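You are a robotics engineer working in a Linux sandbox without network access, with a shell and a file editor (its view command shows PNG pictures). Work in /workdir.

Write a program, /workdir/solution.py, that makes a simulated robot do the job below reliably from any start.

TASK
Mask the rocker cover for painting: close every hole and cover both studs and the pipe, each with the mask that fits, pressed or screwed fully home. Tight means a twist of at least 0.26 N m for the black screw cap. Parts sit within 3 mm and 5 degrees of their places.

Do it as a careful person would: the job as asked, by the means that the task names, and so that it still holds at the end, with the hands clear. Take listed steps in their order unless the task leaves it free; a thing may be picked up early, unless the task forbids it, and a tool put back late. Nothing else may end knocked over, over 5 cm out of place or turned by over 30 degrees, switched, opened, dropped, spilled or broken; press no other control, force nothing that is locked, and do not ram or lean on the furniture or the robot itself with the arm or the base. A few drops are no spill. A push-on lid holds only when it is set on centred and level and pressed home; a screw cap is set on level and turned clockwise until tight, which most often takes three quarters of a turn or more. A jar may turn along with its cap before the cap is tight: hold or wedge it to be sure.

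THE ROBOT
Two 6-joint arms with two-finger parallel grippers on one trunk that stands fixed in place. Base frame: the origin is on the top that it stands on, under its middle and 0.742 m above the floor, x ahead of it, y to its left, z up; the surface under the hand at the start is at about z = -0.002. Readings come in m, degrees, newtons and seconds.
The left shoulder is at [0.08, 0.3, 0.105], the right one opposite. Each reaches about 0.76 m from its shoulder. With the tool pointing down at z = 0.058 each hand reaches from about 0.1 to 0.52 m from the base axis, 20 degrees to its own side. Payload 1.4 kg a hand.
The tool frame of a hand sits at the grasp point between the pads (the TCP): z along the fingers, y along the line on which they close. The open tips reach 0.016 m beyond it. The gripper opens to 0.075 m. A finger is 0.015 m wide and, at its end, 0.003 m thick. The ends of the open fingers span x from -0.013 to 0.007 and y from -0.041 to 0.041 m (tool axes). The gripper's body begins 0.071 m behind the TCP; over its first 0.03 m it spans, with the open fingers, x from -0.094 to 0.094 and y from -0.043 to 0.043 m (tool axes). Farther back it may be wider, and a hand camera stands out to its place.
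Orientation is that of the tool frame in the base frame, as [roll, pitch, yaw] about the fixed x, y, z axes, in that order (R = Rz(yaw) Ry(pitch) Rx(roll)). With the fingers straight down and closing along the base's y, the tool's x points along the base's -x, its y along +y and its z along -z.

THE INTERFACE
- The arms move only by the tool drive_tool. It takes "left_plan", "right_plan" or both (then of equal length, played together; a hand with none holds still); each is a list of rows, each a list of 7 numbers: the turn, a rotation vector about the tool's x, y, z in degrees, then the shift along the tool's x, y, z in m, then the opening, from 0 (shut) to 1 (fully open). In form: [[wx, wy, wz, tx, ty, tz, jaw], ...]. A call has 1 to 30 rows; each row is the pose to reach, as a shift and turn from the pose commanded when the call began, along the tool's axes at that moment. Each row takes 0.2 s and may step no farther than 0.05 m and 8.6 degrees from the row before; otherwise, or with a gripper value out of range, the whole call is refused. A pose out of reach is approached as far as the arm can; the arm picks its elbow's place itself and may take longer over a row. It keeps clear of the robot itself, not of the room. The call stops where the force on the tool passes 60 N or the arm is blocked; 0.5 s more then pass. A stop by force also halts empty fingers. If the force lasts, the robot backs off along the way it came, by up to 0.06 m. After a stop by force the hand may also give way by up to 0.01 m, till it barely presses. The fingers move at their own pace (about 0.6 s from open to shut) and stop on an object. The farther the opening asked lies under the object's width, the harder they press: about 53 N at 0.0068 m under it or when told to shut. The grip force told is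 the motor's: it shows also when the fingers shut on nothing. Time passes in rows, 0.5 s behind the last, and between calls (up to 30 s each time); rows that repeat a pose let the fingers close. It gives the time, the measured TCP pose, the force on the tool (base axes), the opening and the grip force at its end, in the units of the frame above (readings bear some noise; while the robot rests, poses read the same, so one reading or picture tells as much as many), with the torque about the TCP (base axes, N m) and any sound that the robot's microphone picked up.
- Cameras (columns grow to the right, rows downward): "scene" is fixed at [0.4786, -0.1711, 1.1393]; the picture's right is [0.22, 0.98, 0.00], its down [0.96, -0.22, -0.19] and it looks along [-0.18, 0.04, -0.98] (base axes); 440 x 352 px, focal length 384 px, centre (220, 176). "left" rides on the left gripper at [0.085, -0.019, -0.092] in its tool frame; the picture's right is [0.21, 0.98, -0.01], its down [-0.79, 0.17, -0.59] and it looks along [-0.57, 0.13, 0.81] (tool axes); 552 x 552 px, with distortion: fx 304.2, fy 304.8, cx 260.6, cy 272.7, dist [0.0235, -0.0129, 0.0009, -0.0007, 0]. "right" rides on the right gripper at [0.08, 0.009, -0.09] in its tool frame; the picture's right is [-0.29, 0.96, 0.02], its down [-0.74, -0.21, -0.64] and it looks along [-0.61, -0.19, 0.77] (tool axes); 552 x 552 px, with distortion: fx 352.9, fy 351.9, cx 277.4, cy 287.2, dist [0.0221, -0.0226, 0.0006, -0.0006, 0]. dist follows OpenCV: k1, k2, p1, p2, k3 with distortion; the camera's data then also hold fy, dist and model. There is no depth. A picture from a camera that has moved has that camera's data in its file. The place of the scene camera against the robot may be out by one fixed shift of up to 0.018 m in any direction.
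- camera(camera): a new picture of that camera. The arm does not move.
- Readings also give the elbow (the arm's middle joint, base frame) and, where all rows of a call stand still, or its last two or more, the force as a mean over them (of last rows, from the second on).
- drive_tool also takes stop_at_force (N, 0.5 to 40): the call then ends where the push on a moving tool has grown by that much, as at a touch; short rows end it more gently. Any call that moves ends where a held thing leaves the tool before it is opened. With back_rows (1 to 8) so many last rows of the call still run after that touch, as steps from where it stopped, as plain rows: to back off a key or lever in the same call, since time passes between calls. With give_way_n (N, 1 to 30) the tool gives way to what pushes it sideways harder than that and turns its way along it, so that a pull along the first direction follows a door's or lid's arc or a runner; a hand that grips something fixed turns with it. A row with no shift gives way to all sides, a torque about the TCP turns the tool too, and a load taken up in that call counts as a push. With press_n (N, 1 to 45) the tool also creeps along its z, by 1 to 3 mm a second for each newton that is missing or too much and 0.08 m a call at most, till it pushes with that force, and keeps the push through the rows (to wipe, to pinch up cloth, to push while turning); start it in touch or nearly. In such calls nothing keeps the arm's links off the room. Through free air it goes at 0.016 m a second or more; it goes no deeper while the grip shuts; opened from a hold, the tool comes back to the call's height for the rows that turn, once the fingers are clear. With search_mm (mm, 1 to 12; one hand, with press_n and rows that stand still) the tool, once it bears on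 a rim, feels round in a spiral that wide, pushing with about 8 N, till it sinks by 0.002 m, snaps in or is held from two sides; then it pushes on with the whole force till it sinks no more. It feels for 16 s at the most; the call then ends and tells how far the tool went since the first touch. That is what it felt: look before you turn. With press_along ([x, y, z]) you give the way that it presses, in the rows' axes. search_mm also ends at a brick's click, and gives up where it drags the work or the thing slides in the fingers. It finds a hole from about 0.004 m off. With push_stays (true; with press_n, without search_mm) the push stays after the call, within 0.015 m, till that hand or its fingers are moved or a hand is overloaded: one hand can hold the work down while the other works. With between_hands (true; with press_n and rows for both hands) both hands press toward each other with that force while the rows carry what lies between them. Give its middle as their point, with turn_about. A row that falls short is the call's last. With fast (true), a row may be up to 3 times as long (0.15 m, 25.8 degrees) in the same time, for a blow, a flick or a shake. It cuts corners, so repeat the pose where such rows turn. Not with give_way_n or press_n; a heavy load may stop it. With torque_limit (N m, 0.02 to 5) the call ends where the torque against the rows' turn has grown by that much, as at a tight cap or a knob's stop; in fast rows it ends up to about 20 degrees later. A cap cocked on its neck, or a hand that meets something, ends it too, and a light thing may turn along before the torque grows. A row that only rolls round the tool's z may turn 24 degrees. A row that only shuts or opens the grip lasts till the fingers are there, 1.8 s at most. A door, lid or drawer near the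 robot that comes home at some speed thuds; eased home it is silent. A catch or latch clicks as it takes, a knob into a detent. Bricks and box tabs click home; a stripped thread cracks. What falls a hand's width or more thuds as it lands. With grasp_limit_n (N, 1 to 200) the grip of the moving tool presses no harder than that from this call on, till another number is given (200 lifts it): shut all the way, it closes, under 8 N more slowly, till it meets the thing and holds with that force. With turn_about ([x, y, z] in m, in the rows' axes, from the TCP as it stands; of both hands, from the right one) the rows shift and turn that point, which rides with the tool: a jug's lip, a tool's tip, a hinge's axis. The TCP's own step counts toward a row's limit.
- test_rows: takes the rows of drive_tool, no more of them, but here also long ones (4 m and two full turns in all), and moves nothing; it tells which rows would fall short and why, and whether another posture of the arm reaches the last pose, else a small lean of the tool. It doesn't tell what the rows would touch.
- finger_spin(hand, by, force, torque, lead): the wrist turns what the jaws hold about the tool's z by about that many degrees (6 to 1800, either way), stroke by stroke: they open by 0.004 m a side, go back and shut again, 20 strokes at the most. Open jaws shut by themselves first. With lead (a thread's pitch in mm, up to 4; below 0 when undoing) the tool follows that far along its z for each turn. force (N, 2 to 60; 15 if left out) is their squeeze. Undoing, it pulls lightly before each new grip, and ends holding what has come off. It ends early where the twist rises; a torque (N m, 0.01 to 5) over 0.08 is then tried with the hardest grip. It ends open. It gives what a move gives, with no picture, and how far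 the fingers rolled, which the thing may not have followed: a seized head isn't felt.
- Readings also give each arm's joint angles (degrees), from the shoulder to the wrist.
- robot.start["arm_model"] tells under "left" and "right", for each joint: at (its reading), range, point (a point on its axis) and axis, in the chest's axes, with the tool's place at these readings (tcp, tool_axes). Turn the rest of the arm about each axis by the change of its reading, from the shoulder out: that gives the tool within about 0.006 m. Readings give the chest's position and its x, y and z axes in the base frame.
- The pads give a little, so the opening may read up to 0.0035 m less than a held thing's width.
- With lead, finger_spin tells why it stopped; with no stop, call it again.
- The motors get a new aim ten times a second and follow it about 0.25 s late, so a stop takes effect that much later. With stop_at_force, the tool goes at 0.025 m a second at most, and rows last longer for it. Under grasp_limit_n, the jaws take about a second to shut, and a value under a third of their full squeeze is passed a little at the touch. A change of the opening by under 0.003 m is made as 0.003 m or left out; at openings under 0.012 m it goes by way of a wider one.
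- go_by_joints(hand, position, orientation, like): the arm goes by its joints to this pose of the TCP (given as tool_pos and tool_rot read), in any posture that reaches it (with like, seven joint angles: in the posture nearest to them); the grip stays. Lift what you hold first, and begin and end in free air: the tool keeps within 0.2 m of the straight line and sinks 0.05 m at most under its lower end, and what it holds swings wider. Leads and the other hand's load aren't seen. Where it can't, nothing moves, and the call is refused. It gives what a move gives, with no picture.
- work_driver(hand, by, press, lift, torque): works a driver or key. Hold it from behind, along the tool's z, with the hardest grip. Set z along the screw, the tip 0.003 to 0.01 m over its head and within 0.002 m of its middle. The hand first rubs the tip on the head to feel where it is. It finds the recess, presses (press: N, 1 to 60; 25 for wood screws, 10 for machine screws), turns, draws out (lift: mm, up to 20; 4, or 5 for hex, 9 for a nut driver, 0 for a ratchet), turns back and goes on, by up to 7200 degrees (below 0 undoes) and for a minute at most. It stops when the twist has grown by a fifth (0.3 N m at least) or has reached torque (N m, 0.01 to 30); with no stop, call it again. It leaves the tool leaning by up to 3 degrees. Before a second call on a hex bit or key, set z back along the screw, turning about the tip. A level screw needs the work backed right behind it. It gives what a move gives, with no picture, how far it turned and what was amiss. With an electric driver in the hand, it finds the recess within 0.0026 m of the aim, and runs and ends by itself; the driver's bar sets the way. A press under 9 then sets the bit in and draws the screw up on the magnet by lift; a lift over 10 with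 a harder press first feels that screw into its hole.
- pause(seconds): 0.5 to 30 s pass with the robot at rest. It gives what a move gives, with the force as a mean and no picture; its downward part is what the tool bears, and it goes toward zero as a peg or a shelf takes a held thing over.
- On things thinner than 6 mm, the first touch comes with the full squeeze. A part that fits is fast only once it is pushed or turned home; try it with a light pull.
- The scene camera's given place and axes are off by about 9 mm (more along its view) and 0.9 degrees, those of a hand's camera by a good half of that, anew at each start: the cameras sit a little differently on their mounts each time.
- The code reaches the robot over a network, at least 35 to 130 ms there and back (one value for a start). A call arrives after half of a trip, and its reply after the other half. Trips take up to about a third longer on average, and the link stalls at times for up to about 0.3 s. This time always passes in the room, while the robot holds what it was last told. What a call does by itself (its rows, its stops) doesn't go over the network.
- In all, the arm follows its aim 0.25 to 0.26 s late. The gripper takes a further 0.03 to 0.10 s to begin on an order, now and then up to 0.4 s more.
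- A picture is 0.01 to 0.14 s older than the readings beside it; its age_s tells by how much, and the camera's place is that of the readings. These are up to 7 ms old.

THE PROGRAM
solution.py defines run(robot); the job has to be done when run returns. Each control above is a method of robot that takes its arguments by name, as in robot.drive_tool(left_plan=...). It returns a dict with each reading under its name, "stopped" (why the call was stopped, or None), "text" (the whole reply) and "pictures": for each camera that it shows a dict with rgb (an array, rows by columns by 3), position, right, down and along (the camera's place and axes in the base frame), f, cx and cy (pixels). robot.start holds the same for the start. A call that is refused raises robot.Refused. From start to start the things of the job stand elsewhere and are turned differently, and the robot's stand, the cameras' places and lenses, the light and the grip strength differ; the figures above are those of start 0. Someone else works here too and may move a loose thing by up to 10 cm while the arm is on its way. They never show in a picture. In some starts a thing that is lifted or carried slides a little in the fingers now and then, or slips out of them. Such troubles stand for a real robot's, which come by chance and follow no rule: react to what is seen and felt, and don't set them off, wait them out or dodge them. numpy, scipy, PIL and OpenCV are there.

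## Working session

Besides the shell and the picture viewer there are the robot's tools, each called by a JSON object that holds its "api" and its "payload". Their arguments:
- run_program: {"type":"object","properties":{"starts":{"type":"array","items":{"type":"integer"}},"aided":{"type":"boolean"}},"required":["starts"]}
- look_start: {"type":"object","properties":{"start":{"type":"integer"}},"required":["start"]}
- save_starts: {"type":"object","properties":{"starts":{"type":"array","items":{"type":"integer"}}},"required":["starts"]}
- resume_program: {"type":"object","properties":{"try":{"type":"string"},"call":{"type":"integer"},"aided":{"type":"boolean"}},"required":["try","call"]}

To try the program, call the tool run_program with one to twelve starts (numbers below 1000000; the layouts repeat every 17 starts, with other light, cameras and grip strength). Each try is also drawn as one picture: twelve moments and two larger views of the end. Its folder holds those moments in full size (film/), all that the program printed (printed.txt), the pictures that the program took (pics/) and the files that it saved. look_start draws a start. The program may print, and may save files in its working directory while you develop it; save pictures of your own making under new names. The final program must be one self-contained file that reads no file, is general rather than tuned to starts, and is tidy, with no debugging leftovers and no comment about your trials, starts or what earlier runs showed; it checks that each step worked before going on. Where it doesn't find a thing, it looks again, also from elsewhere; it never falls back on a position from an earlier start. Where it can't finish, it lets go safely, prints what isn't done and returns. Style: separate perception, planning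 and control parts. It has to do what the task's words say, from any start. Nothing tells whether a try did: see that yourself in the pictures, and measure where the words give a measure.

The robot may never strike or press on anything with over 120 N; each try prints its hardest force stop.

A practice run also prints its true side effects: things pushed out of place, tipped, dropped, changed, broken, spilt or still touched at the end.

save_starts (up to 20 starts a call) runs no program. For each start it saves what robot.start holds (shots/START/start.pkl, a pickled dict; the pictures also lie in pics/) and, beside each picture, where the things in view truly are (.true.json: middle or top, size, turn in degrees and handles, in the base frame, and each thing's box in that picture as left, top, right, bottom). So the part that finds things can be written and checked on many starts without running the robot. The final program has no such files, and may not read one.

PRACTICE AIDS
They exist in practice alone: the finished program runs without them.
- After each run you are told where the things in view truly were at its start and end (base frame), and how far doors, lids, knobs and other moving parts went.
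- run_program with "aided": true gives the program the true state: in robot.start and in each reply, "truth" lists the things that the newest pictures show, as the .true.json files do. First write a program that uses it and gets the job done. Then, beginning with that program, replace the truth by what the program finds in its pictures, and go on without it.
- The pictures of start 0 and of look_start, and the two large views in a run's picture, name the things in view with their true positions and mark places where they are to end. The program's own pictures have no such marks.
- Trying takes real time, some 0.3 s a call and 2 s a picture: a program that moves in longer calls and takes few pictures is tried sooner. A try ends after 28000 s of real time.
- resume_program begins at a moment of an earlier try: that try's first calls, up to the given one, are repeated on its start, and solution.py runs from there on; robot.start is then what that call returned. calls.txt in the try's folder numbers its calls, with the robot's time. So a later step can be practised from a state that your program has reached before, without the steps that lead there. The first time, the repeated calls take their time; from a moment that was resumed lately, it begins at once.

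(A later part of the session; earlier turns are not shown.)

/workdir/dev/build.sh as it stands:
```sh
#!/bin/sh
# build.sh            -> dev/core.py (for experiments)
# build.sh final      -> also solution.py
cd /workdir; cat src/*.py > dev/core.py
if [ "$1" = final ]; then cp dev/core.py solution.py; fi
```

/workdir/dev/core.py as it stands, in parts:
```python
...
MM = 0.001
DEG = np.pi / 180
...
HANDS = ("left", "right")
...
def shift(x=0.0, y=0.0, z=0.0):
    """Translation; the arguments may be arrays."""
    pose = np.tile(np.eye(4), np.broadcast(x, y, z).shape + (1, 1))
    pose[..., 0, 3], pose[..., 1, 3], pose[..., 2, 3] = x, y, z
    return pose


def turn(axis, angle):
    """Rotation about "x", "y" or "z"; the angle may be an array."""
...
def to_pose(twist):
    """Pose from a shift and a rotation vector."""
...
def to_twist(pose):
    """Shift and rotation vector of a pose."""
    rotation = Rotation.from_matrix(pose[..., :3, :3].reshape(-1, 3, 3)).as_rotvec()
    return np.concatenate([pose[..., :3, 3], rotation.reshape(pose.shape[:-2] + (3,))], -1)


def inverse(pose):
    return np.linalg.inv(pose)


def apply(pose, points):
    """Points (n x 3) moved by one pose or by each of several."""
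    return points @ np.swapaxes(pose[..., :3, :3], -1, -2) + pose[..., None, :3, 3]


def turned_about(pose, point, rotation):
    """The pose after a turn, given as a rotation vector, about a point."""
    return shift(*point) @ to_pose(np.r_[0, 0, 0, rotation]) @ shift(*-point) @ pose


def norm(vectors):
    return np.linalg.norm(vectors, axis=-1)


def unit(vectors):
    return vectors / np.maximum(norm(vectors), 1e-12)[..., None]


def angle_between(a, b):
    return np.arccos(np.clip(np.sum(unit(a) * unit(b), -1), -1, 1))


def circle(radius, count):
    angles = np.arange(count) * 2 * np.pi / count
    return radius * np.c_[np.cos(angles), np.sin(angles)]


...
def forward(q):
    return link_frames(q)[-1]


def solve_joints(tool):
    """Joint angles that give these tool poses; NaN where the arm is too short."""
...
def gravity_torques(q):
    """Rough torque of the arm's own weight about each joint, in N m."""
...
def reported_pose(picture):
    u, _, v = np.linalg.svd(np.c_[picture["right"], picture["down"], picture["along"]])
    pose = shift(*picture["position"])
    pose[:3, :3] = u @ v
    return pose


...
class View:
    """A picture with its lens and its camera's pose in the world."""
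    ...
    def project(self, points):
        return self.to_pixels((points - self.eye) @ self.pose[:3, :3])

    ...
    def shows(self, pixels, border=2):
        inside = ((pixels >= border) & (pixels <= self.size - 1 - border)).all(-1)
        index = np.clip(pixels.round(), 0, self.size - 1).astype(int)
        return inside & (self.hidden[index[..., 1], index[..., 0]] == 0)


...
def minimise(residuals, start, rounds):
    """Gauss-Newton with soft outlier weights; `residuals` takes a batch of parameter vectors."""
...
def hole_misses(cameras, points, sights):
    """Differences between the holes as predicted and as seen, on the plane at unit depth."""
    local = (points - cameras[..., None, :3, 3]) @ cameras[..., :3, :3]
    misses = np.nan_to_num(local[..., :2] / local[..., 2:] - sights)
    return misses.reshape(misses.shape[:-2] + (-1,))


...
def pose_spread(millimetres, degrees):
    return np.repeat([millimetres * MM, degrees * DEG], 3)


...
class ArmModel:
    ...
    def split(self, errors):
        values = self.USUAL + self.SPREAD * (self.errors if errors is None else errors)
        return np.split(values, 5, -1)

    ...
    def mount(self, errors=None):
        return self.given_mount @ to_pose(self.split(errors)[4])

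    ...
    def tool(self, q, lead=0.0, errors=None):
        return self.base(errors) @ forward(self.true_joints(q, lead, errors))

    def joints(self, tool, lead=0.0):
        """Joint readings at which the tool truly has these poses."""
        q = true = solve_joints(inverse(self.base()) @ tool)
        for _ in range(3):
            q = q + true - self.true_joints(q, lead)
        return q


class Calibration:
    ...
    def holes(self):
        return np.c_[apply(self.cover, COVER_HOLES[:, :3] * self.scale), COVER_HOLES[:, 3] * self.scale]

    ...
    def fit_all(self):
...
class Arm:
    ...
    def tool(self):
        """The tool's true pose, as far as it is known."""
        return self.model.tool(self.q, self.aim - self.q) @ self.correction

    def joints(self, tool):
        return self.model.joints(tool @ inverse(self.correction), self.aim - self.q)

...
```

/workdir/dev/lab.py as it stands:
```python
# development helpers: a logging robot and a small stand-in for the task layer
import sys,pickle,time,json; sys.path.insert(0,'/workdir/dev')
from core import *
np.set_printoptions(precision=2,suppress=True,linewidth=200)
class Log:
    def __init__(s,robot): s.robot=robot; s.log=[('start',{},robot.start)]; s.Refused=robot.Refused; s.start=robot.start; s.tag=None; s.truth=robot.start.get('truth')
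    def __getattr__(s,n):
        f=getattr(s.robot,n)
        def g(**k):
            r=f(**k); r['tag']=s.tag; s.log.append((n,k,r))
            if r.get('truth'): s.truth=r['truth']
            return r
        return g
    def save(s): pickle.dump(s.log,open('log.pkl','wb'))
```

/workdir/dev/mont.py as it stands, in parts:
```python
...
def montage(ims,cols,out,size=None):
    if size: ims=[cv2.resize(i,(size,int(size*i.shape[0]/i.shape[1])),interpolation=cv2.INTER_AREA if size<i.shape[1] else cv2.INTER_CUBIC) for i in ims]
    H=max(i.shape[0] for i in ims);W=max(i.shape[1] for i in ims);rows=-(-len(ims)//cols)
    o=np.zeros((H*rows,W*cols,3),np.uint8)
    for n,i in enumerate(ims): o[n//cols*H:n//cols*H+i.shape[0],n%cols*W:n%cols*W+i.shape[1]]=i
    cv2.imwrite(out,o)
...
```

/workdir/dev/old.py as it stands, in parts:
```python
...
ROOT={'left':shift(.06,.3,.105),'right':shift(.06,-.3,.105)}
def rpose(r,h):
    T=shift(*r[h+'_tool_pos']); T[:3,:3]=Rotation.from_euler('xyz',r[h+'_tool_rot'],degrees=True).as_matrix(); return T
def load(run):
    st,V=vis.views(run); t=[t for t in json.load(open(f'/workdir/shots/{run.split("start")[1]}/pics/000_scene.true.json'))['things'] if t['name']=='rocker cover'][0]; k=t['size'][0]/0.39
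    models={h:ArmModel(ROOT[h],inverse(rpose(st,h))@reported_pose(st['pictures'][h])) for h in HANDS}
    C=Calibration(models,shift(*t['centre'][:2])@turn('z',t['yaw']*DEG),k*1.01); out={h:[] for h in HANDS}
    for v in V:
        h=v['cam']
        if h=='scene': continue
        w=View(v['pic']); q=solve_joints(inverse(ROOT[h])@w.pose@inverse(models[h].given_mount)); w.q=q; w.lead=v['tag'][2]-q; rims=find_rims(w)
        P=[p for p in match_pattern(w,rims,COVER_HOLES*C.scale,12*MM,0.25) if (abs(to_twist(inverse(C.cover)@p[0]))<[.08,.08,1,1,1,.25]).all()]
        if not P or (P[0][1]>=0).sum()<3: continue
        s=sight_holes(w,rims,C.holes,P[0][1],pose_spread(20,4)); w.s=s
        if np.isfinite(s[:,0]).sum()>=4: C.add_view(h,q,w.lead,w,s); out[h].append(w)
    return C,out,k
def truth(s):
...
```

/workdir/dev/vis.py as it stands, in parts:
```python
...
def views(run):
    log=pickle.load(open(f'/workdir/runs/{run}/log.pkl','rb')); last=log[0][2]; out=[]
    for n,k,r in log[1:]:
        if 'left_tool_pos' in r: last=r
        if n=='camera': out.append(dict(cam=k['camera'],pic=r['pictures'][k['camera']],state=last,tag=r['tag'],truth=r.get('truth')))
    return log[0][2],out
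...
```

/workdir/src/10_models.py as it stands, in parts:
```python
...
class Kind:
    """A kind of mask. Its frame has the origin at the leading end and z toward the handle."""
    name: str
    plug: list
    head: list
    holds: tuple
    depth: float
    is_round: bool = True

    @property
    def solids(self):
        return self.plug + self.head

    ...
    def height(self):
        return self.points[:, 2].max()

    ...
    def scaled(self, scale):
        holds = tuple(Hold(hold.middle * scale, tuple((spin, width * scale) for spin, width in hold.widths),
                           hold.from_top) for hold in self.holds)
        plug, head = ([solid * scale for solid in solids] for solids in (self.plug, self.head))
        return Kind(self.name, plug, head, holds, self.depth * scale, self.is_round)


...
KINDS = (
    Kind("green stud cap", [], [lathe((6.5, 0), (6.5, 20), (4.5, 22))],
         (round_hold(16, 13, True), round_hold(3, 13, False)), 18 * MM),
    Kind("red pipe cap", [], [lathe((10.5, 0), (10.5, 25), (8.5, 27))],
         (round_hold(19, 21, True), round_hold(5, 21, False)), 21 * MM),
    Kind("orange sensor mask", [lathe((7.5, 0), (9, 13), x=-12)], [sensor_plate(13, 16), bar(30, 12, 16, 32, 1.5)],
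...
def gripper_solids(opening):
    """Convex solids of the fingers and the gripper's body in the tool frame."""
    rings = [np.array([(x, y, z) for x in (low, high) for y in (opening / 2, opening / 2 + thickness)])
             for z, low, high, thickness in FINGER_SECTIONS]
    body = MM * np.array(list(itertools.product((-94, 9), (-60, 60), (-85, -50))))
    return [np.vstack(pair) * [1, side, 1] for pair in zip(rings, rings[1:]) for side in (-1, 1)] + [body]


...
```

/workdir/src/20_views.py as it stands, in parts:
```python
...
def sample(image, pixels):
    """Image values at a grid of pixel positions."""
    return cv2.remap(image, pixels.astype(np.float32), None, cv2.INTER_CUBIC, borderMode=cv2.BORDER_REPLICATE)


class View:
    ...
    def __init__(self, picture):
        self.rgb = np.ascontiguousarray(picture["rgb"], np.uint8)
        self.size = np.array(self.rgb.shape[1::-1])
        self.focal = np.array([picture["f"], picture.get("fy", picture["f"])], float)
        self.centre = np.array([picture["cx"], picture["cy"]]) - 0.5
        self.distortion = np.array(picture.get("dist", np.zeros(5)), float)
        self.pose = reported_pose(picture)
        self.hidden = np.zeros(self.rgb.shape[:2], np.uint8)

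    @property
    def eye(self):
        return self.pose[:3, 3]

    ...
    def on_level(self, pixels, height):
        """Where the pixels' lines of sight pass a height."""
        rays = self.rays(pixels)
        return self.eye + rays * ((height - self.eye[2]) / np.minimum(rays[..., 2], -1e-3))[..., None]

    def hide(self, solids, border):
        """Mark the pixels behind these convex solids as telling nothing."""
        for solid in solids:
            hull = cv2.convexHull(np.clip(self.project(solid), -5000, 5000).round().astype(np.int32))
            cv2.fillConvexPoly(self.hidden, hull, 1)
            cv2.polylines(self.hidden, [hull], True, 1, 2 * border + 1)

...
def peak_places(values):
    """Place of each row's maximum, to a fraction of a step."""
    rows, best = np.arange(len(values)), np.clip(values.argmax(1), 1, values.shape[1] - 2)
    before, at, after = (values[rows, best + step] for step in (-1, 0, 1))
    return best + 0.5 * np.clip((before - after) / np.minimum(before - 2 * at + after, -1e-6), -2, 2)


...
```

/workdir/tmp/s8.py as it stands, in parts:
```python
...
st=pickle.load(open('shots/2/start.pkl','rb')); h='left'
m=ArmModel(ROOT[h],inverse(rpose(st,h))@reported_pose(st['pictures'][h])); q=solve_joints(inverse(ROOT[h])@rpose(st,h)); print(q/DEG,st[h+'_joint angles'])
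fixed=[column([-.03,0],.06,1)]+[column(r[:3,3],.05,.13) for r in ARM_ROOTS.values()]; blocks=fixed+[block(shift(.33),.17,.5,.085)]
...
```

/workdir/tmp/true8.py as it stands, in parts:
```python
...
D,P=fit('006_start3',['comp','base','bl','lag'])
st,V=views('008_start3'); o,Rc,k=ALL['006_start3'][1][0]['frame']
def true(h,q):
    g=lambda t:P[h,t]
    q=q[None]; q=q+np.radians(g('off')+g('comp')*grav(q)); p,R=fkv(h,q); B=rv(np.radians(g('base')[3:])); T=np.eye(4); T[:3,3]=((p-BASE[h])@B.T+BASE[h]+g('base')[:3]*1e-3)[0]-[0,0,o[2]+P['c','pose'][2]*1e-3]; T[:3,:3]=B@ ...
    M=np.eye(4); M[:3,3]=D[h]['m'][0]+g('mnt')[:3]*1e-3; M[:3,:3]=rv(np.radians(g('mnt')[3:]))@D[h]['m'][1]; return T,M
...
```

```bash
cd /workdir; cat > tmp/s9.py <<'E'
import sys; sys.path.insert(0,'dev')
from old import *; import copy
C,W,D=pickle.load(open('runs/013_start2/cal.pkl','rb')); C.fit_all(); C.fit_all(); print(C.scale)
for h in HANDS:
    m=C.models[h]; a=m.split(None); print('  ',a[0]/pose_spread(1,1),a[1]/DEG,a[2]/DEG,a[3]/DEG,a[4]/pose_spread(1,1)); E=[]
    for w in W[h]:
        if np.isfinite(w.s[:,0]).sum()<6: continue
        sp=np.full(6,.5*DEG); x=minimise(lambda b:np.c_[hole_misses(m.tool(w.q+b*sp,w.lead)@m.mount(),C.holes[:,:3],w.s)*1000,b],np.zeros(6),4); E.append(x*.5)
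        if h=='right': print(x*.5,w.lead/DEG,w.creep/DEG,gravity_torques(w.q)[1:5],(w.q/DEG).round()[4:])
    print(np.std(E,0))
for d in [d for d in D if d[0]=='left'][23:43]: print(d[1],(d[3]-d[2])/DEG,'lead',(d[4]-d[5])/DEG,'err',(d[5]-d[3])/DEG)
E
python3 tmp/s9.py
```

```text
1.0272343298687494
   [35.49  2.07  1.95  0.17 -1.05  0.05] [ 0.    0.29 -0.26  4.12  1.6  -1.77] [0.   0.06 0.1  0.34 0.81 0.  ] [-0.16 -0.06 -0.04 -0.05 -0.07 -0.06] [-4.88 -0.56 11.4   0.06 -0.22 -0.12]
[0.05 0.05 0.06 0.06 0.07 0.07]
   [32.27 -4.78  2.37 -0.35 -1.04 -0.44] [-0.03  0.49 -0.85  3.98 -1.73 -0.25] [0.   0.05 0.13 0.2  1.04 0.  ] [-0.15 -0.06 -0.03 -0.03 -0.02 -0.08] [ 0.74  2.67 -2.19 -0.25  0.07 -0.02]
[-0.01 -0.01  0.05 -0.02 -0.06 -0.03] [ 0.56 -0.8   0.93 -1.03  0.79 -0.36] [-0.14 -0.03  0.03  0.02 -0.12 -0.09] [ 5.61  4.91  0.43 -0.18] [22. 24.]
[ 0.11 -0.07  0.09 -0.17  0.13  0.16] [-0.74 -0.4   0.98 -1.19 -1.28  0.42] [ 0.1  -0.06  0.07 -0.12  0.04  0.13] [0.41 5.62 0.92 0.26] [-49. 110.]
[ 0.05 -0.04 -0.   -0.03 -0.07  0.15] [-0.55  0.54 -1.16  1.07 -1.11 -0.74] [ 0.03 -0.05  0.07  0.05 -0.06 -0.05] [ 2.1   4.41 -0.01  0.46] [-66.  81.]
[ 0.01 -0.05 -0.01  0.01 -0.05 -0.08] [ 0.56 -0.77  0.98 -0.81  1.1  -0.36] [-0.1   0.01  0.01 -0.1  -0.01 -0.07] [ 3.23  5.16  0.52 -0.3 ] [ 41. -32.]
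[ 0.09 -0.01 -0.03 -0.    0.23  0.09] [-0.44  0.81 -1.07  0.71 -0.8  -0.55] [-0.    0.09 -0.14  0.14  0.01 -0.01] [4.83 5.11 0.59 0.1 ] [-13. -78.]
[-0.   -0.   -0.02  0.01 -0.   -0.06] [-0.38  0.85 -1.13  0.77 -1.17  0.31] [-0.01  0.09  0.02  0.07  0.02 -0.07] [5.46 4.69 0.15 0.35] [-44. -32.]
[-0.06 -0.05  0.09 -0.1  -0.05 -0.1 ] [ 0.17  1.02 -0.64 -0.92  0.8  -0.73] [-0.05  0.12 -0.12  0.1   0.08  0.07] [ 7.5   4.77  0.08 -0.25] [ 30. -49.]
[-0.12 -0.01  0.06 -0.05 -0.04 -0.06] [ 0.1  -1.03  0.86 -0.81 -1.   -0.58] [ 0.05  0.13 -0.12  0.05  0.05  0.07] [ 4.05  4.91  0.4  -0.22] [  27. -114.]
[ 0.04 -0.12  0.1  -0.1   0.04 -0.13] [ 0.41 -0.96  0.97 -0.74  1.24  0.35] [-0.01  0.15 -0.06 -0.12  0.07  0.06] [ 3.15  4.71  0.01 -0.4 ] [  53. -106.]
[ 0.09 -0.08 -0.01  0.03 -0.06  0.07] [-0.36 -0.3   1.04 -1.21 -0.44  0.56] [ 0.13  0.15 -0.07 -0.06  0.17  0.19] [ 0.24  5.65  0.99 -0.08] [  13. -102.]
[0.07 0.03 0.05 0.06 0.1  0.1 ]
go [ 54.47  15.7  -22.15  15.54  29.02 146.98] lead [ 0.29  0.84 -1.08  0.88  0.7   0.81] err [ 0.16  0.23 -0.05 -1.26  0.66  0.16]
0 [-0.16 -0.54  4.98 -3.36 -0.66 -0.16] lead [-0.33 -1.43  0.87 -0.86 -0.87 -0.37] err [-0.23  0.49 -0.23  0.34 -0.2  -0.4 ]
1 [ 0.23 -0.49  0.23 -0.34  0.2   0.4 ] lead [ 0.3  -1.25  0.62 -0.54  0.74  0.48] err [-0.01  0.31  0.25 -0.31 -0.04  0.33]
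2 [ 0.01 -0.31 -0.25  0.31  0.04 -0.33] lead [ 0.25 -1.13 -1.05  0.31  0.62 -0.47] err [ 0.04 -0.11 -0.03  0.56  0.12  0.1 ]
3 [-0.04  0.11  0.03 -0.56 -0.12 -0.1 ] lead [-0.1   0.87 -1.21 -0.33 -0.71 -0.44] err [-0.23 -0.02  0.13 -0.21 -0.17 -0.03]
go [-29.49  24.5  -41.33  26.01   1.55 -23.6 ] lead [-0.01  1.23 -1.1   0.56  0.51 -0.67] err [-0.09 -0.38  0.06 -0.25  0.11  0.2 ]
0 [ 0.09 -1.41  7.57 -5.58 -0.11 -0.2 ] lead [ 0.32 -1.67  0.78 -0.76 -0.51 -0.54] err [-0.01  0.53 -1.99  0.43 -0.19 -0.13]
1 [ 0.01 -0.53  1.99 -0.43  0.19  0.13] lead [ 0.32 -1.66  1.01 -0.64  0.37  0.39] err [-0.01 -0.01 -0.24 -0.12  0.14  0.09]
2 [ 0.01  0.01  0.24  0.12 -0.14 -0.09] lead [ 0.36 -1.58  0.74  0.44 -0.39 -0.42] err [-0.05 -0.09  0.27  0.13 -0.13 -0.12]
3 [ 0.05  0.09 -0.27 -0.13  0.13  0.12] lead [ 0.3   1.27 -1.21 -0.41  0.28  0.38] err [ 0.01 -0.04  0.11 -0.24  0.09  0.02]
go [ 12.28 -37.75  44.37  -8.29  -1.78  38.03] lead [ 0.73 -1.01  1.19 -1.02 -0.6   0.75] err [-0.42 -0.65 -0.45  0.61  0.22 -0.36]
0 [ 0.42  0.39  5.25 -5.14 -0.22  0.36] lead [ 0.52  0.76  0.65 -0.67 -0.65  0.61] err [ 0.21  0.47  0.55 -0.35  0.04  0.14]
1 [-0.21 -0.47 -0.55  0.35 -0.04 -0.14] lead [ 0.17 -1.   -0.82  0.34 -0.52 -0.18] err [-0.18 -0.01 -0.39  0.1  -0.13 -0.24]
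2 [ 0.18  0.01  0.39 -0.1   0.13  0.24] lead [ 0.43 -0.81  0.88 -0.65  0.22  0.73] err [ 0.08 -0.19 -0.23 -0.02  0.06 -0.12]
3 [-0.08  0.19  0.23  0.02 -0.06  0.12] lead [ 0.18  0.93  0.54 -0.54 -0.49  0.66] err [-0.02 -0.17  0.34 -0.13 -0.03 -0.05]
go [ 21.25  15.23 -21.63   5.75   2.84 -71.61] lead [ 0.59  0.93 -1.14  0.53  0.97 -0.26] err [-0.16 -0.18  0.32 -0.19 -0.75  0.07]
0 [ 0.16 -0.23  4.73 -4.45  0.75 -0.07] lead [ 0.47 -0.95  0.97 -0.82  0.76 -0.38] err [ 0.13  0.13 -0.43  0.16  0.21  0.12]
1 [-0.13 -0.13  0.43 -0.16 -0.21 -0.12] lead [ 0.06 -1.01  0.85 -0.63 -0.65 -0.44] err [ 0.11  0.2   0.12 -0.2   0.13  0.18]
2 [-0.11 -0.2  -0.12  0.2  -0.13 -0.18] lead [ 0.14 -1.01 -1.12  0.54 -0.54 -0.36] err [ 0.03  0.2  -0.02 -0.01  0.02  0.11]
3 [-0.03 -0.2   0.02  0.01 -0.02 -0.11] lead [ 0.13 -0.94 -1.15  0.64 -0.59 -0.38] err [ 0.04  0.12  0.01 -0.1   0.07  0.12]
```

```bash
cd /workdir; cat > tmp/s10.py <<'E'
import sys; sys.path.insert(0,'dev')
from old import *
st,V=vis.views('008_start3'); h='right'; M=inverse(rpose(st,h))@reported_pose(st['pictures'][h]); D=[]
for v in V:
    if v['cam']!=h: continue
    a=solve_joints(inverse(ROOT[h])@rpose(v['state'],h)); b=vis.joints(h,v['state'][h+'_joint angles']); T=reported_pose(v['pic'])@inverse(M); c=solve_joints(inverse(ROOT[h])@T); D.append(a-b)
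    if v['tag'][0]=='finger': print(a/DEG,(b-a)/DEG,(c-a)/DEG,to_twist(inverse(rpose(v['state'],h)@M)@T@M)/pose_spread(1,1))
print(np.std(D,0)/DEG)
C,W,D=pickle.load(open('runs/013_start2/cal.pkl','rb')); M=C.models[h].given_mount
for w in W[h][:8]: print(to_twist(inverse(forward(w.q-w.creep)@M)@forward(w.q)@M)/pose_spread(1,1))
print(V[-1]['pic']['position'].tolist(),V[-1]['pic']['right'].tolist())
E
python3 tmp/s10.py
```

```text
[48.26 30.1  63.89 75.73 -1.69 -5.94] [ 0.04 -0.1   0.11 -0.13 -0.01  0.04] [-0.02 -0.03  0.04 -0.06 -0.   -0.06] [-0.22 -0.02  0.04 -0.05  0.04 -0.03]
[48.22 29.98 64.07 75.58 -1.74 -6.18] [-0.02  0.02  0.03  0.02  0.04 -0.02] [-0.01 -0.02  0.05 -0.02  0.   -0.06] [-0.22 -0.1  -0.02  0.01  0.03 -0.04]
[48.24 29.99 64.03 75.61 -1.75 -6.25] [ 0.06  0.01  0.07 -0.01  0.05 -0.05] [-0.02 -0.01  0.05 -0.03  0.01 -0.08] [-0.26 -0.15  0.08  0.01  0.04 -0.05]
[48.24 29.99 64.06 75.58 -1.69 -6.45] [-0.04  0.01  0.04  0.02 -0.01 -0.05] [-0.03 -0.02  0.    0.04 -0.07 -0.07] [-0.21  0.04 -0.21  0.03  0.08  0.02]
[48.26 29.99 64.03 75.6  -1.69 -6.43] [-0.06  0.01  0.07 -0.   -0.01  0.03] [-0.03 -0.02  0.03  0.02 -0.06 -0.06] [-0.21 -0.04 -0.15  0.03  0.06  0.02]
[48.26 29.99 64.03 75.6  -1.69 -6.43] [ 0.04  0.01  0.07 -0.   -0.01  0.03] [-0.03 -0.02  0.03  0.02 -0.06 -0.06] [-0.21 -0.04 -0.15  0.03  0.06  0.01]
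[48.26 29.99 64.03 75.6  -1.69 -6.43] [ 0.04  0.01  0.07 -0.   -0.01  0.03] [-0.03 -0.02  0.03  0.02 -0.06 -0.06] [-0.21 -0.04 -0.15  0.03  0.06  0.01]
[0.04 0.05 0.07 0.06 0.04 0.04]
[-0.48 -0.04  0.02  0.06 -0.04  0.02]
[-0.37  0.17  0.01  0.03 -0.01  0.07]
[-0.41  0.2   0.11  0.03 -0.04  0.02]
[-0.57  0.02  0.15  0.11  0.01  0.02]
[-0.34 -0.13  0.41  0.09 -0.01  0.09]
[-0.53 -0.02  0.17  0.07 -0.05  0.04]
[-0.36 -0.12  0.24  0.09 -0.02  0.14]
[-0.39 -0.04 -0.33  0.08 -0.04 -0.01]
[0.5084, 0.4521, 0.2539] [-0.3524, -0.7117, -0.6077]
```

```bash
cd /workdir; cat > tmp/s11.py <<'E'
import sys; sys.path.insert(0,'dev')
from old import *; import collections
C=collections.defaultdict(list)
for s in range(80):
    for c in ('left','right'):
        im=cv2.imread(f'shots/{s}/pics/000_{c}.png')
        for t in json.load(open(f'shots/{s}/pics/000_{c}.true.json'))['things']:
            if 'box' not in t: continue
            l,tp,r,b=t['box']; h=max(r-l,b-tp)*0.8; cx=(l+r)/2; cy=(tp+b)/2
            if h<14 or min(l,tp)<8 or max(r,b)>544: continue
            M=np.array([[50/h,0,50-cx*50/h],[0,50/h,50-cy*50/h]]); i=cv2.warpAffine(im,M,(100,100),flags=cv2.INTER_CUBIC,borderMode=cv2.BORDER_REPLICATE); hsv=cv2.cvtColor(i,cv2.COLOR_BGR2HSV)
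            C[t['name']].append((np.percentile(hsv[...,1],60),i,hsv,s))
rows=[]
for n in ('yellow bung','orange sensor mask','red pipe cap'):
    l=sorted(C[n],key=lambda a:-a[0])[:14]; print(n,len(C[n]),[a[3] for a in l])
    rows+=[np.hstack([a[1] for a in l]),np.hstack([cv2.applyColorMap(np.clip(a[2][...,1]*2.-255,0,255).astype('u1'),cv2.COLORMAP_TURBO) for a in l]),np.hstack([cv2.applyColorMap(np.clip(((a[2][...,0]*2.+20)%360)*3,0,255).astype('u1'),cv2.COLORMAP_TURBO) for a in l])]
l=sorted(C['black screw cap'],key=lambda a:np.median(a[2][...,2]))[:14]; rows.append(np.hstack([a[1] for a in l]))
montage(rows,1,'tmp/a.png')
E
python3 tmp/s11.py
```

```text
yellow bung 111 [30, 6, 75, 10, 6, 40, 66, 75, 32, 52, 61, 18, 19, 62]
orange sensor mask 21 [52, 14, 6, 70, 18, 35, 48, 69, 53, 74, 10, 40, 61, 65]
red pipe cap 46 [72, 1, 18, 19, 53, 6, 38, 3, 35, 70, 52, 17, 40, 75]
```

View /workdir/tmp/a.png

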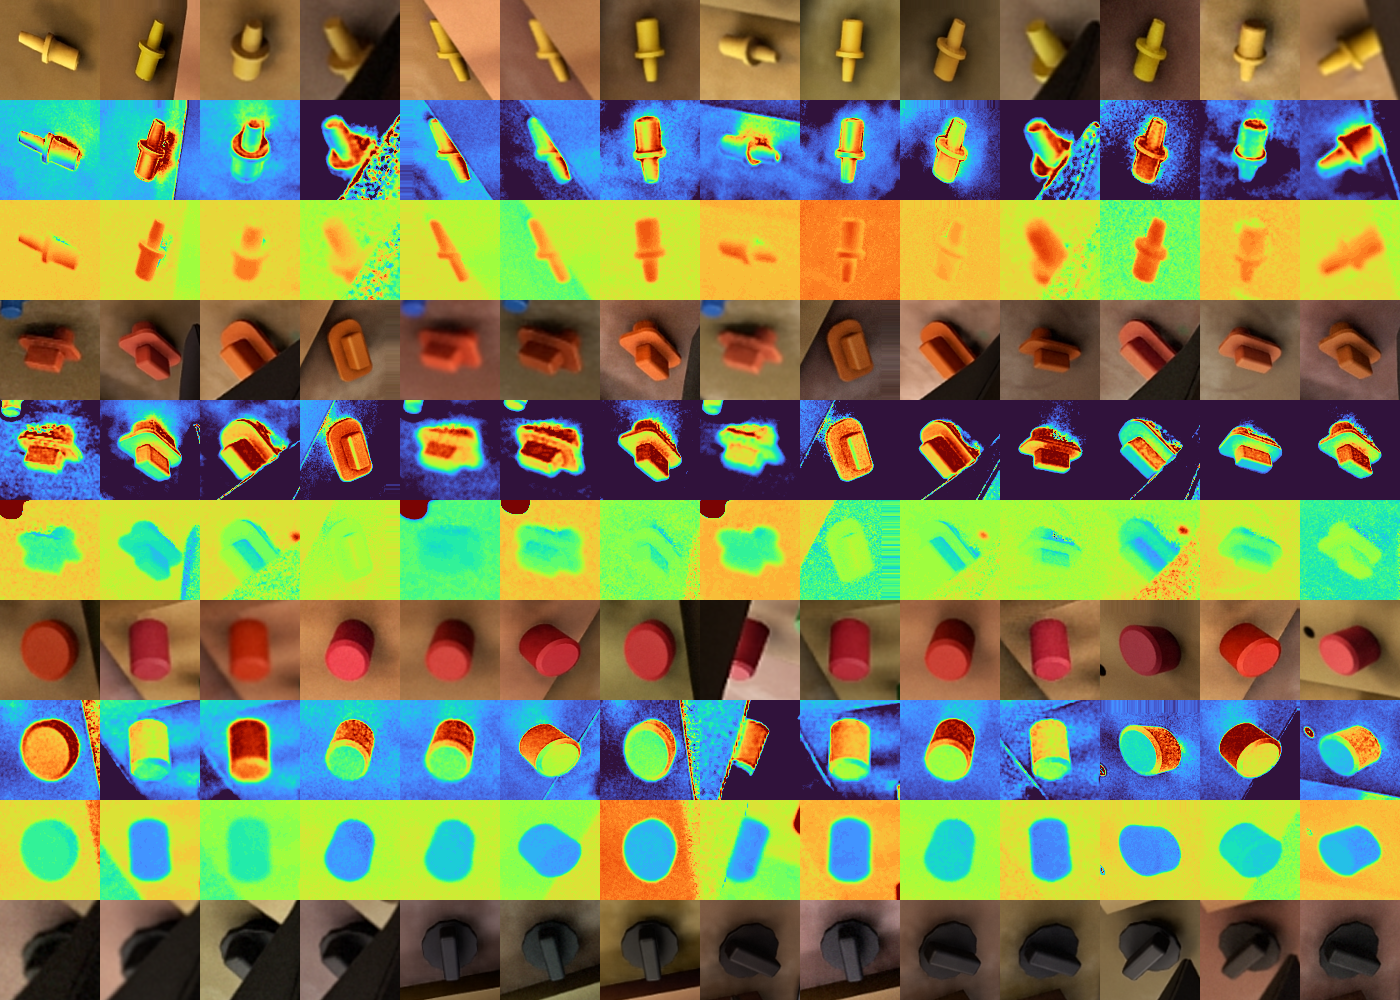

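```bash
cd /workdir; cat > tmp/s12.py <<'E'
import sys; sys.path.insert(0,'dev')
from old import *
def chroma(rgb,c=25):
    L=np.log(rgb.astype('f')+c); return np.stack([L[...,0]-L[...,1],L[...,1]-L[...,2]],-1)
col={'blue bung':(255,80,0),'yellow bung':(0,220,220),'green stud cap':(0,200,0),'red pipe cap':(0,0,255),'orange sensor mask':(0,140,255),'black screw cap':(0,0,0),'mask board':(60,90,130),'table':(200,120,200)}
dirs={'blue bung':(-1,-1),'yellow bung':(0,1),'green stud cap':(-1,0),'red pipe cap':(1,0),'orange sensor mask':(1,.3),'black screw cap':(-1,-1)}
P=[np.full((640,700,3),235,'u1') for _ in range(4)]
def dot(i,u,c): cv2.circle(P[i],(int(300+u[0]*300),int(400-u[1]*300)),2,c,-1)
for p in P:
    p[::1,0:700:150]=200; p[100::150]=200
for s in range(80):
    st=pickle.load(open(f'shots/{s}/start.pkl','rb')); T=truth(s); cov=[t for t in T if t['name']=='rocker cover']
    if not cov: continue
    C=shift(*cov[0]['centre'][:2])@turn('z',cov[0]['yaw']*DEG); g=apply(C,np.array([(x,y,.05) for x in np.arange(-.15,.16,.02) for y in np.arange(-.04,.05,.02)]))
    for cam in ('scene','left','right'):
        w=View(st['pictures'][cam]); U=chroma(cv2.GaussianBlur(w.rgb,(0,0),.8)); px=w.project(g); px=px[w.shows(px)].astype(int); px=px[w.rgb[px[:,1],px[:,0]].mean(1)>70]; wb=np.median(U[px[:,1],px[:,0]],0) if len(px)>30 else None; o=0 if cam=='scene' else 2; L=[('table',np.median(U[60:200,100:340].reshape(-1,2),0))]
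        for t in json.load(open(f'shots/{s}/pics/000_{cam}.true.json'))['things']:
            if 'box' not in t or t['name'] not in col: continue
            l,tp,r,b=t['box']; u=U[max(tp,0):b+1,max(l,0):r+1].reshape(-1,2)
            if len(u)<9: continue
            if t['name'] in dirs: f=u@dirs[t['name']]; u=u[f>=np.percentile(f,80)]
            L.append((t['name'],np.median(u,0)))
        for n,u in L:
            dot(o,u,col[n])
            if wb is not None: dot(o+1,u-wb,col[n])
montage(P,2,'tmp/a.png')
E
python3 tmp/s12.py
```

```text
(no output)
```

View /workdir/tmp/a.png

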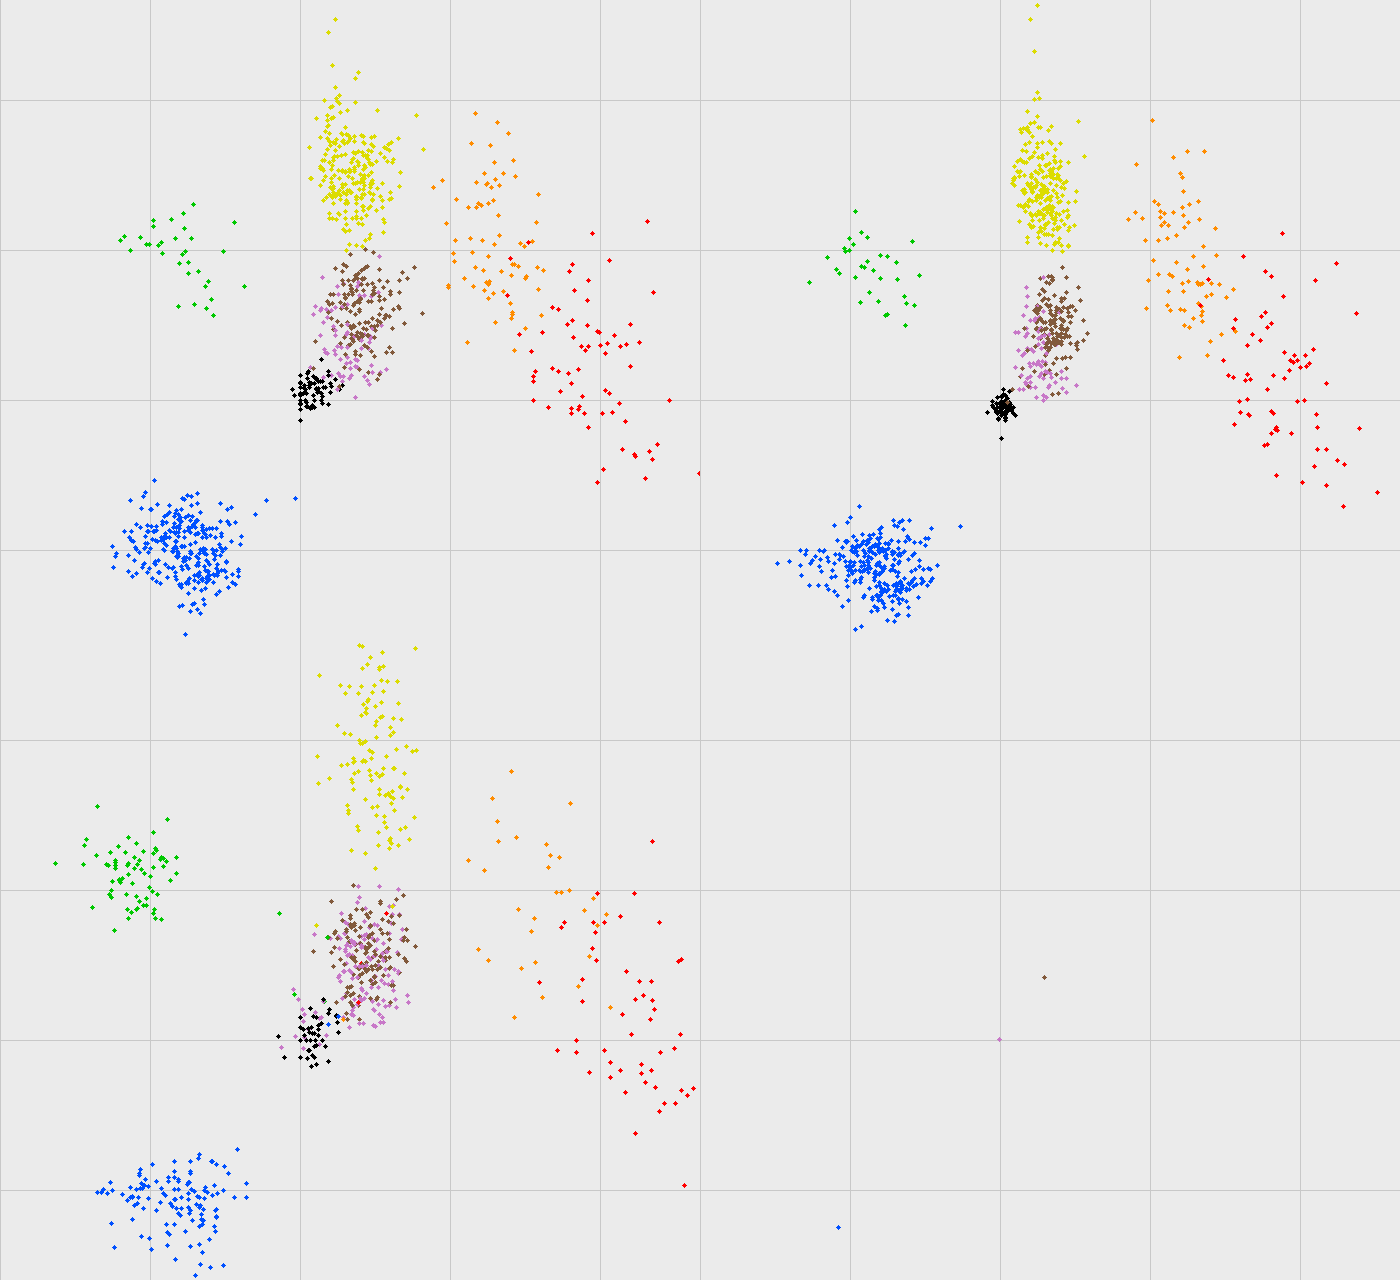

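```bash
cd /workdir; python3 - <<'E'
s=open('src/10_models.py').read()
s=s.replace("    name: str\n","    name: str\n    colour: str\n").replace("Kind(self.name, plug","Kind(self.name, self.colour, plug")
for n,c in (("green stud cap","green"),("red pipe cap","warm"),("orange sensor mask","warm"),("black screw cap","black"),("blue bung","blue"),("yellow bung","yellow")):
    s=s.replace(f'Kind("{n}", ',f'Kind("{n}", "{c}", ')
open('src/10_models.py','w').write(s)
s=open('src/20_views.py').read()
s=s.replace("""        self.hidden = np.zeros(self.rgb.shape[:2], np.uint8)
""","""        self.hidden = np.zeros(self.rgb.shape[:2], np.uint8)
        self.slack = 1.5 * MM
""")
open('src/20_views.py','w').write(s)
E
cat > src/25_masks.py <<'E'
# ======================================================================================
# Perception: the masks
# ======================================================================================

def tint(view, colour):
    """For each pixel, how far its colour lies inside (positive) or outside a mask's colours."""
    logs = np.log(cv2.GaussianBlur(view.rgb.astype(np.float32), (0, 0), 0.8) + 25)
    red, yellow = logs[..., 0] - logs[..., 1], logs[..., 1] - logs[..., 2]
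    if colour == "yellow":
        return np.minimum(yellow - 0.5, 2 * (0.45 - red))
    if colour == "warm":
        return red - 0.42
    if colour == "green":
        return np.minimum(0.2 * yellow - red - 0.13, 2 * yellow - 0.1)
    if colour == "blue":
        return np.minimum(-red - yellow - 0.4, -3 * yellow - 0.3)
    darkness = np.median(logs[..., 1][view.hidden == 0]) - logs[..., 1]
    return np.minimum(darkness, 0.9) - 2 * np.abs(red + yellow - 0.03) - 0.25


class Patch:
    """What one view shows of a mask that lies within `reach` of a point."""

    def __init__(self, view, kind, point, reach, slack=None):
        self.view, self.slack = view, view.slack if slack is None else slack
        self.pixel_size = norm(point - view.eye) / view.focal[0]
        self.colours = cv2.GaussianBlur(np.sqrt(view.rgb + np.float32(10)), (0, 0), 0.7)
        centre, radius = view.project(point), kind.radius / self.pixel_size
        rows, columns = np.indices(view.hidden.shape)
        away = np.hypot(columns - centre[0], rows - centre[1])
        near = (away < 1.6 * radius + reach / self.pixel_size) & (view.hidden == 0)
        strength, level, contrast = tint(view, kind.colour), 0.0, 0.3
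        self.blob = np.zeros_like(near)
        for _ in range(2):
            marked = cv2.morphologyEx((near & (strength > level)).astype(np.uint8), cv2.MORPH_OPEN, np.ones((3, 3)))
            count, labels = cv2.connectedComponents(marked)
            if count < 2:
                break
            merits = np.bincount(labels[near], np.exp(-(away[near] / (radius + reach / self.pixel_size)) ** 2))
            self.blob = labels == 1 + merits[1:].argmax()
            gap = cv2.distanceTransform((~self.blob).astype(np.uint8), cv2.DIST_L2, 3)
            around = (gap > 3) & (gap < 12) & (marked == 0) & (view.hidden == 0)
            if around.any():
                inner, outer = np.percentile(strength[self.blob], 35), np.percentile(strength[around], 80)
                level, contrast = (inner + outer) / 2, max(inner - outer, 0.1)
        self.likeness = np.clip(0.5 + (strength - level) / (0.7 * contrast), 0, 1).astype(np.float32)
        self.pixels = np.argwhere(self.blob)[:, ::-1].astype(float)
        self.is_seen = len(self.pixels) > 0.15 * radius ** 2

    def edges(self, pixels, normals, reach):
        """Where the mask's outline crosses these normals, and how sure each crossing is."""
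        steps = np.arange(-reach - 2, reach + 2.1, 0.5)
        lines = pixels[:, None] + normals[:, None] * steps[:, None]
        colours, likeness = sample(self.colours, lines), np.clip(sample(self.likeness, lines), 0, 1)
        shown = self.view.shows(lines)
        fall = (likeness[:, :-8] - likeness[:, 8:]) * shown[:, :-8] * shown[:, 8:]
        change = norm(colours[:, 5:-3] - colours[:, 3:-5])
        merit = np.clip(fall / 0.7, 0, 1) ** 2 * change * (1 - 0.5 * (steps[4:-4] / reach) ** 2)
        places = peak_places(merit)
        sureness = np.clip(2 * fall[np.arange(len(fall)), merit.argmax(1)] - 0.4, 0, 1) * self.view.shows(pixels)
        return pixels + normals * (steps[4] + 0.5 * places)[:, None], sureness

    def overlap(self, solids, pose, offset):
        """Share of agreement between the mask as drawn at this pose and as seen."""
        drawn = np.zeros_like(self.view.hidden)
        for solid in solids:
            corners = np.clip(self.view.project(apply(pose, solid)) + offset, -5000, 5000)
            cv2.fillConvexPoly(drawn, cv2.convexHull((8 * corners).round().astype(np.int32)), 1, shift=3)
        drawn = (drawn > 0) & (self.view.hidden == 0)
        return np.sum(self.likeness[drawn] > 0.4) / max(np.sum(drawn | self.blob), 1)


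def outline(view, solids, pose):
    """Points of the solids that lie on their common outline, with their pixels and normals."""
    hulls = []
    for solid in solids:
        pixels = view.project(apply(pose, solid))
        order = cv2.convexHull(pixels.astype(np.float32), returnPoints=False)[:, 0]
        ring = np.c_[solid, pixels][np.r_[order, order[0]]]
        hulls.append((ring, unit(np.diff(ring[:, 3:], axis=0))[:, ::-1] * [1, -1]))
    pieces = []
    for ring, normals in hulls:
        run = np.r_[0, np.cumsum(norm(np.diff(ring[:, 3:], axis=0)))]
        places = np.arange(0, run[-1], max(2.0, run[-1] / 200))
        piece = np.c_[np.transpose([np.interp(places, run, values) for values in ring.T]),
                      normals[np.searchsorted(run, places, "right") - 1]]
        for other, sides in hulls:
            if other is not ring:
                piece = piece[((piece[:, None, 3:5] - other[:-1, 3:]) * sides).sum(2).max(1) > 1]
        pieces.append(piece)
    return np.split(np.vstack(pieces), [3, 5], 1)


def fit_pose(solids, patches, pose, prior):
    """Fit the solids' outline to the patches. `prior` gives further residuals for a batch of poses.

    Each view may be out sideways by its slack. Returns the pose and its overlap with the patches."""
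    centre = shift(*np.vstack(solids).mean(0))
    offsets, stride = np.zeros((len(patches), 2)), pose_spread(4, 15)
    for reach in (12, 10, 8, 6, 4, 3, 3, 3):
        pairs = []
        for patch, offset in zip(patches, offsets):
            points, pixels, normals = outline(patch.view, solids, pose)
            if len(points) < 5:
                return pose, 0.0
            pairs.append((points, normals, *patch.edges(pixels + offset, normals, reach)))

        def moved(batch):
            return pose @ centre @ to_pose(batch[..., :6] * stride) @ inverse(centre)

        def residuals(batch):
            poses, shifted = moved(batch), offsets + batch[:, 6:].reshape(len(batch), -1, 2)
            parts = [batch[:, :6], prior(poses)]
            for n, (patch, (points, normals, edges, sureness)) in enumerate(zip(patches, pairs)):
                misses = ((patch.view.project(apply(poses, points)) + shifted[:, n, None] - edges) * normals).sum(2)
                parts.append(misses * sureness / EDGE_NOISE / np.sqrt(1 + (3 * misses[0] / reach) ** 2))
                parts.append(shifted[:, n] * patch.pixel_size / patch.slack)
            return np.hstack(parts)

        step = minimise(residuals, np.zeros(6 + offsets.size), 2)
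        pose, offsets = moved(step), offsets + step[6:].reshape(-1, 2)
    return pose, np.mean([patch.overlap(solids, pose, offset) for patch, offset in zip(patches, offsets)])


EDGE_NOISE = 1.5


def likely_turns(kind, patches, point, count=6):
    """Unlike attitudes in which the mask's convex outline matches the patches best."""
    tilts = [(azimuth, tilt) for tilt in np.arange(0, 181, 15) * DEG
             for azimuth in np.linspace(0, 2 * np.pi, 1 + int(23 * np.sin(tilt)), endpoint=False)]
    azimuth, tilt = np.transpose(tilts)[..., None]
    spins = np.arange(0, 360, 360 if kind.is_round else 20) * DEG
    turns = (turn("z", azimuth) @ turn("y", tilt) @ turn("z", spins - azimuth)).reshape(-1, 4, 4)
    ring, misfit = circle(1, 16), np.zeros(len(turns))
    for patch in patches:
        rays = patch.view.rays(cv2.convexHull(patch.pixels.astype(np.float32))[:, 0].astype(float))
        across = ring @ np.linalg.svd(rays.mean(0)[None])[2][1:]
        seen = (rays @ across.T).max(0) * norm(point - patch.view.eye)
        excess = ((across @ turns[:, :3, :3]).astype(np.float32) @ kind.points.T.astype(np.float32)).max(2) - seen
        excess -= excess @ ring @ ring.T * 2 / len(ring)
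        misfit += excess.var(1) + 0.3 * excess.mean(1) ** 2
    chosen = [turns[misfit[:len(spins)].argmin()]]
    for _ in range(count):
        alike = angle_between(turns[:, :3, 2], chosen[-1][:3, 2]) < 25 * DEG
        misfit[alike & (kind.is_round | (angle_between(turns[:, :3, 0], chosen[-1][:3, 0]) < 45 * DEG))] = np.inf
        chosen.append(turns[misfit.argmin()])
    return chosen


def fit_resting(kind, patches, floor, turns=None):
    """Pose and overlap of a mask that rests on a surface at this height."""
    patch = patches[-1]
    middle = (patch.pixels.min(0) + patch.pixels.max(0)) / 2
    if turns is None:
        turns = likely_turns(kind, patches, patch.view.on_level(middle, floor + 12 * MM))

    def prior(poses):
        return (apply(poses, kind.points)[..., 2:].min(1) - floor) / (2.5 * MM)

    fits = []
    for attitude in turns:
        pose = attitude @ shift(*-kind.middle)
        pose = shift(*patch.view.on_level(middle, floor - apply(pose, kind.points)[:, 2].min())) @ pose
        fits.append(fit_pose(kind.solids, patches, pose, prior))
    return max(fits, key=lambda fit: fit[1] + 0.02 * (fit[0][2, 2] > 0.8))


def near_to(expected, frame, spread):
    """Prior that keeps a pose near the expected one; `spread` is in the axes of `frame`."""
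    return lambda poses: to_twist(inverse(frame) @ poses @ inverse(expected) @ frame) / spread


E
sh dev/build.sh
cat >> dev/lab.py <<'E'
def overlay(view,solids,pose,size=200,text='',patch=None,zoom=0.75):
    P=outline(view,solids,pose)[1]; c=(P.min(0)+P.max(0))/2; z=size/2*zoom/max(abs(P-c).max(),5); M=np.c_[np.eye(2)*z,size/2-z*c]
    im=(255*(view.rgb[...,::-1]/255.)**0.7).astype('u1'); im[view.hidden>0]=im[view.hidden>0]*0.8+np.array([40,0,40])
    if patch is not None: im=np.dstack([patch.likeness*255,patch.likeness*255,patch.blob*255]).astype('u1')
    im=cv2.warpAffine(im,M,(size,size),flags=cv2.INTER_CUBIC)
    for q in (P-c)*z+size/2: im[int(round(q[1])),int(round(q[0]))]=(255,255,255) if patch is None else (0,0,255)
    cv2.putText(im,text,(1,11),0,.38,(0,0,0),2); cv2.putText(im,text,(1,11),0,.38,(255,255,255)); return im
E
cat > tmp/s13.py <<'E'
import sys; sys.path.insert(0,'dev')
from old import *; from lab import overlay; import collections
K={k.name:k for k in KINDS}; out=collections.defaultdict(list); t0=time.time()
for s in range(80):
    st=pickle.load(open(f'shots/{s}/start.pkl','rb')); k=[t for t in truth(s) if t['name']=='mask board'][0]['size'][1]/.17
    for c in ('left','right'):
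        for t in json.load(open(f'shots/{s}/pics/000_{c}.true.json'))['things']:
            if 'box' not in t or t['name'] not in K or len(out[t['name']])>45: continue
            l,tp,r,b=t['box']; w=View(st['pictures'][c]); w.hide([apply(rpose(st,c),g) for g in gripper_solids(.075)],12)
            if max(r-l,b-tp)<28 or not w.shows(np.array([[l,tp],[r,b],[l,b],[r,tp]])).all(): continue
            P=np.array(t['centre']); d=w.rays(np.array([l+r,tp+b])/2); w.pose=turned_about(w.pose,w.eye,np.cross(d,unit(P-w.eye))); kind=K[t['name']].scaled(k); p=Patch(w,kind,P,.01)
            if not p.is_seen: print('unseen',s,c,t['name']); continue
            floor=[o for o in truth(s) if o['name']=='mask board'][0]['foot_top_z'][int('cap' in t['name'] and 'black' not in t['name'])]
            T,o=fit_resting(kind,[p],floor); tilt=np.arccos(T[2,2])/DEG; out[t['name']].append((o,tilt-t['tilt'],overlay(w,kind.solids,T,140,f'{s} {o:.2f} {tilt:.0f}/{t["tilt"]}'),overlay(w,kind.solids,T,140,'',p)))
ims=[]
for n,l in out.items():
    print(n,len(l),np.percentile([a[0] for a in l],[0,10,50]),np.percentile([abs(a[1]) for a in l],[50,90,100])); l.sort(key=lambda a:a[0]-(abs(a[1])>15)*.1); ims+=[a[2] for a in l[:7]]+[a[3] for a in l[:3]]
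montage(ims,10,'tmp/a.png'); print(time.time()-t0)
E
python3 tmp/s13.py
```

```text
blue bung 46 [0.94 0.95 0.98] [ 2.96 10.7  51.31]
red pipe cap 30 [0.39 0.93 0.97] [ 1.97  6.41 13.43]
yellow bung 46 [0.66 0.71 0.9 ] [ 2.21 31.37 97.98]
green stud cap 38 [0.82 0.85 0.93] [ 2.99  5.21 86.31]
black screw cap 20 [0.57 0.71 0.94] [ 8.92 22.6  80.37]
orange sensor mask 9 [0.74 0.86 0.95] [ 2.49 16.34 62.23]
23.12372922897339
```

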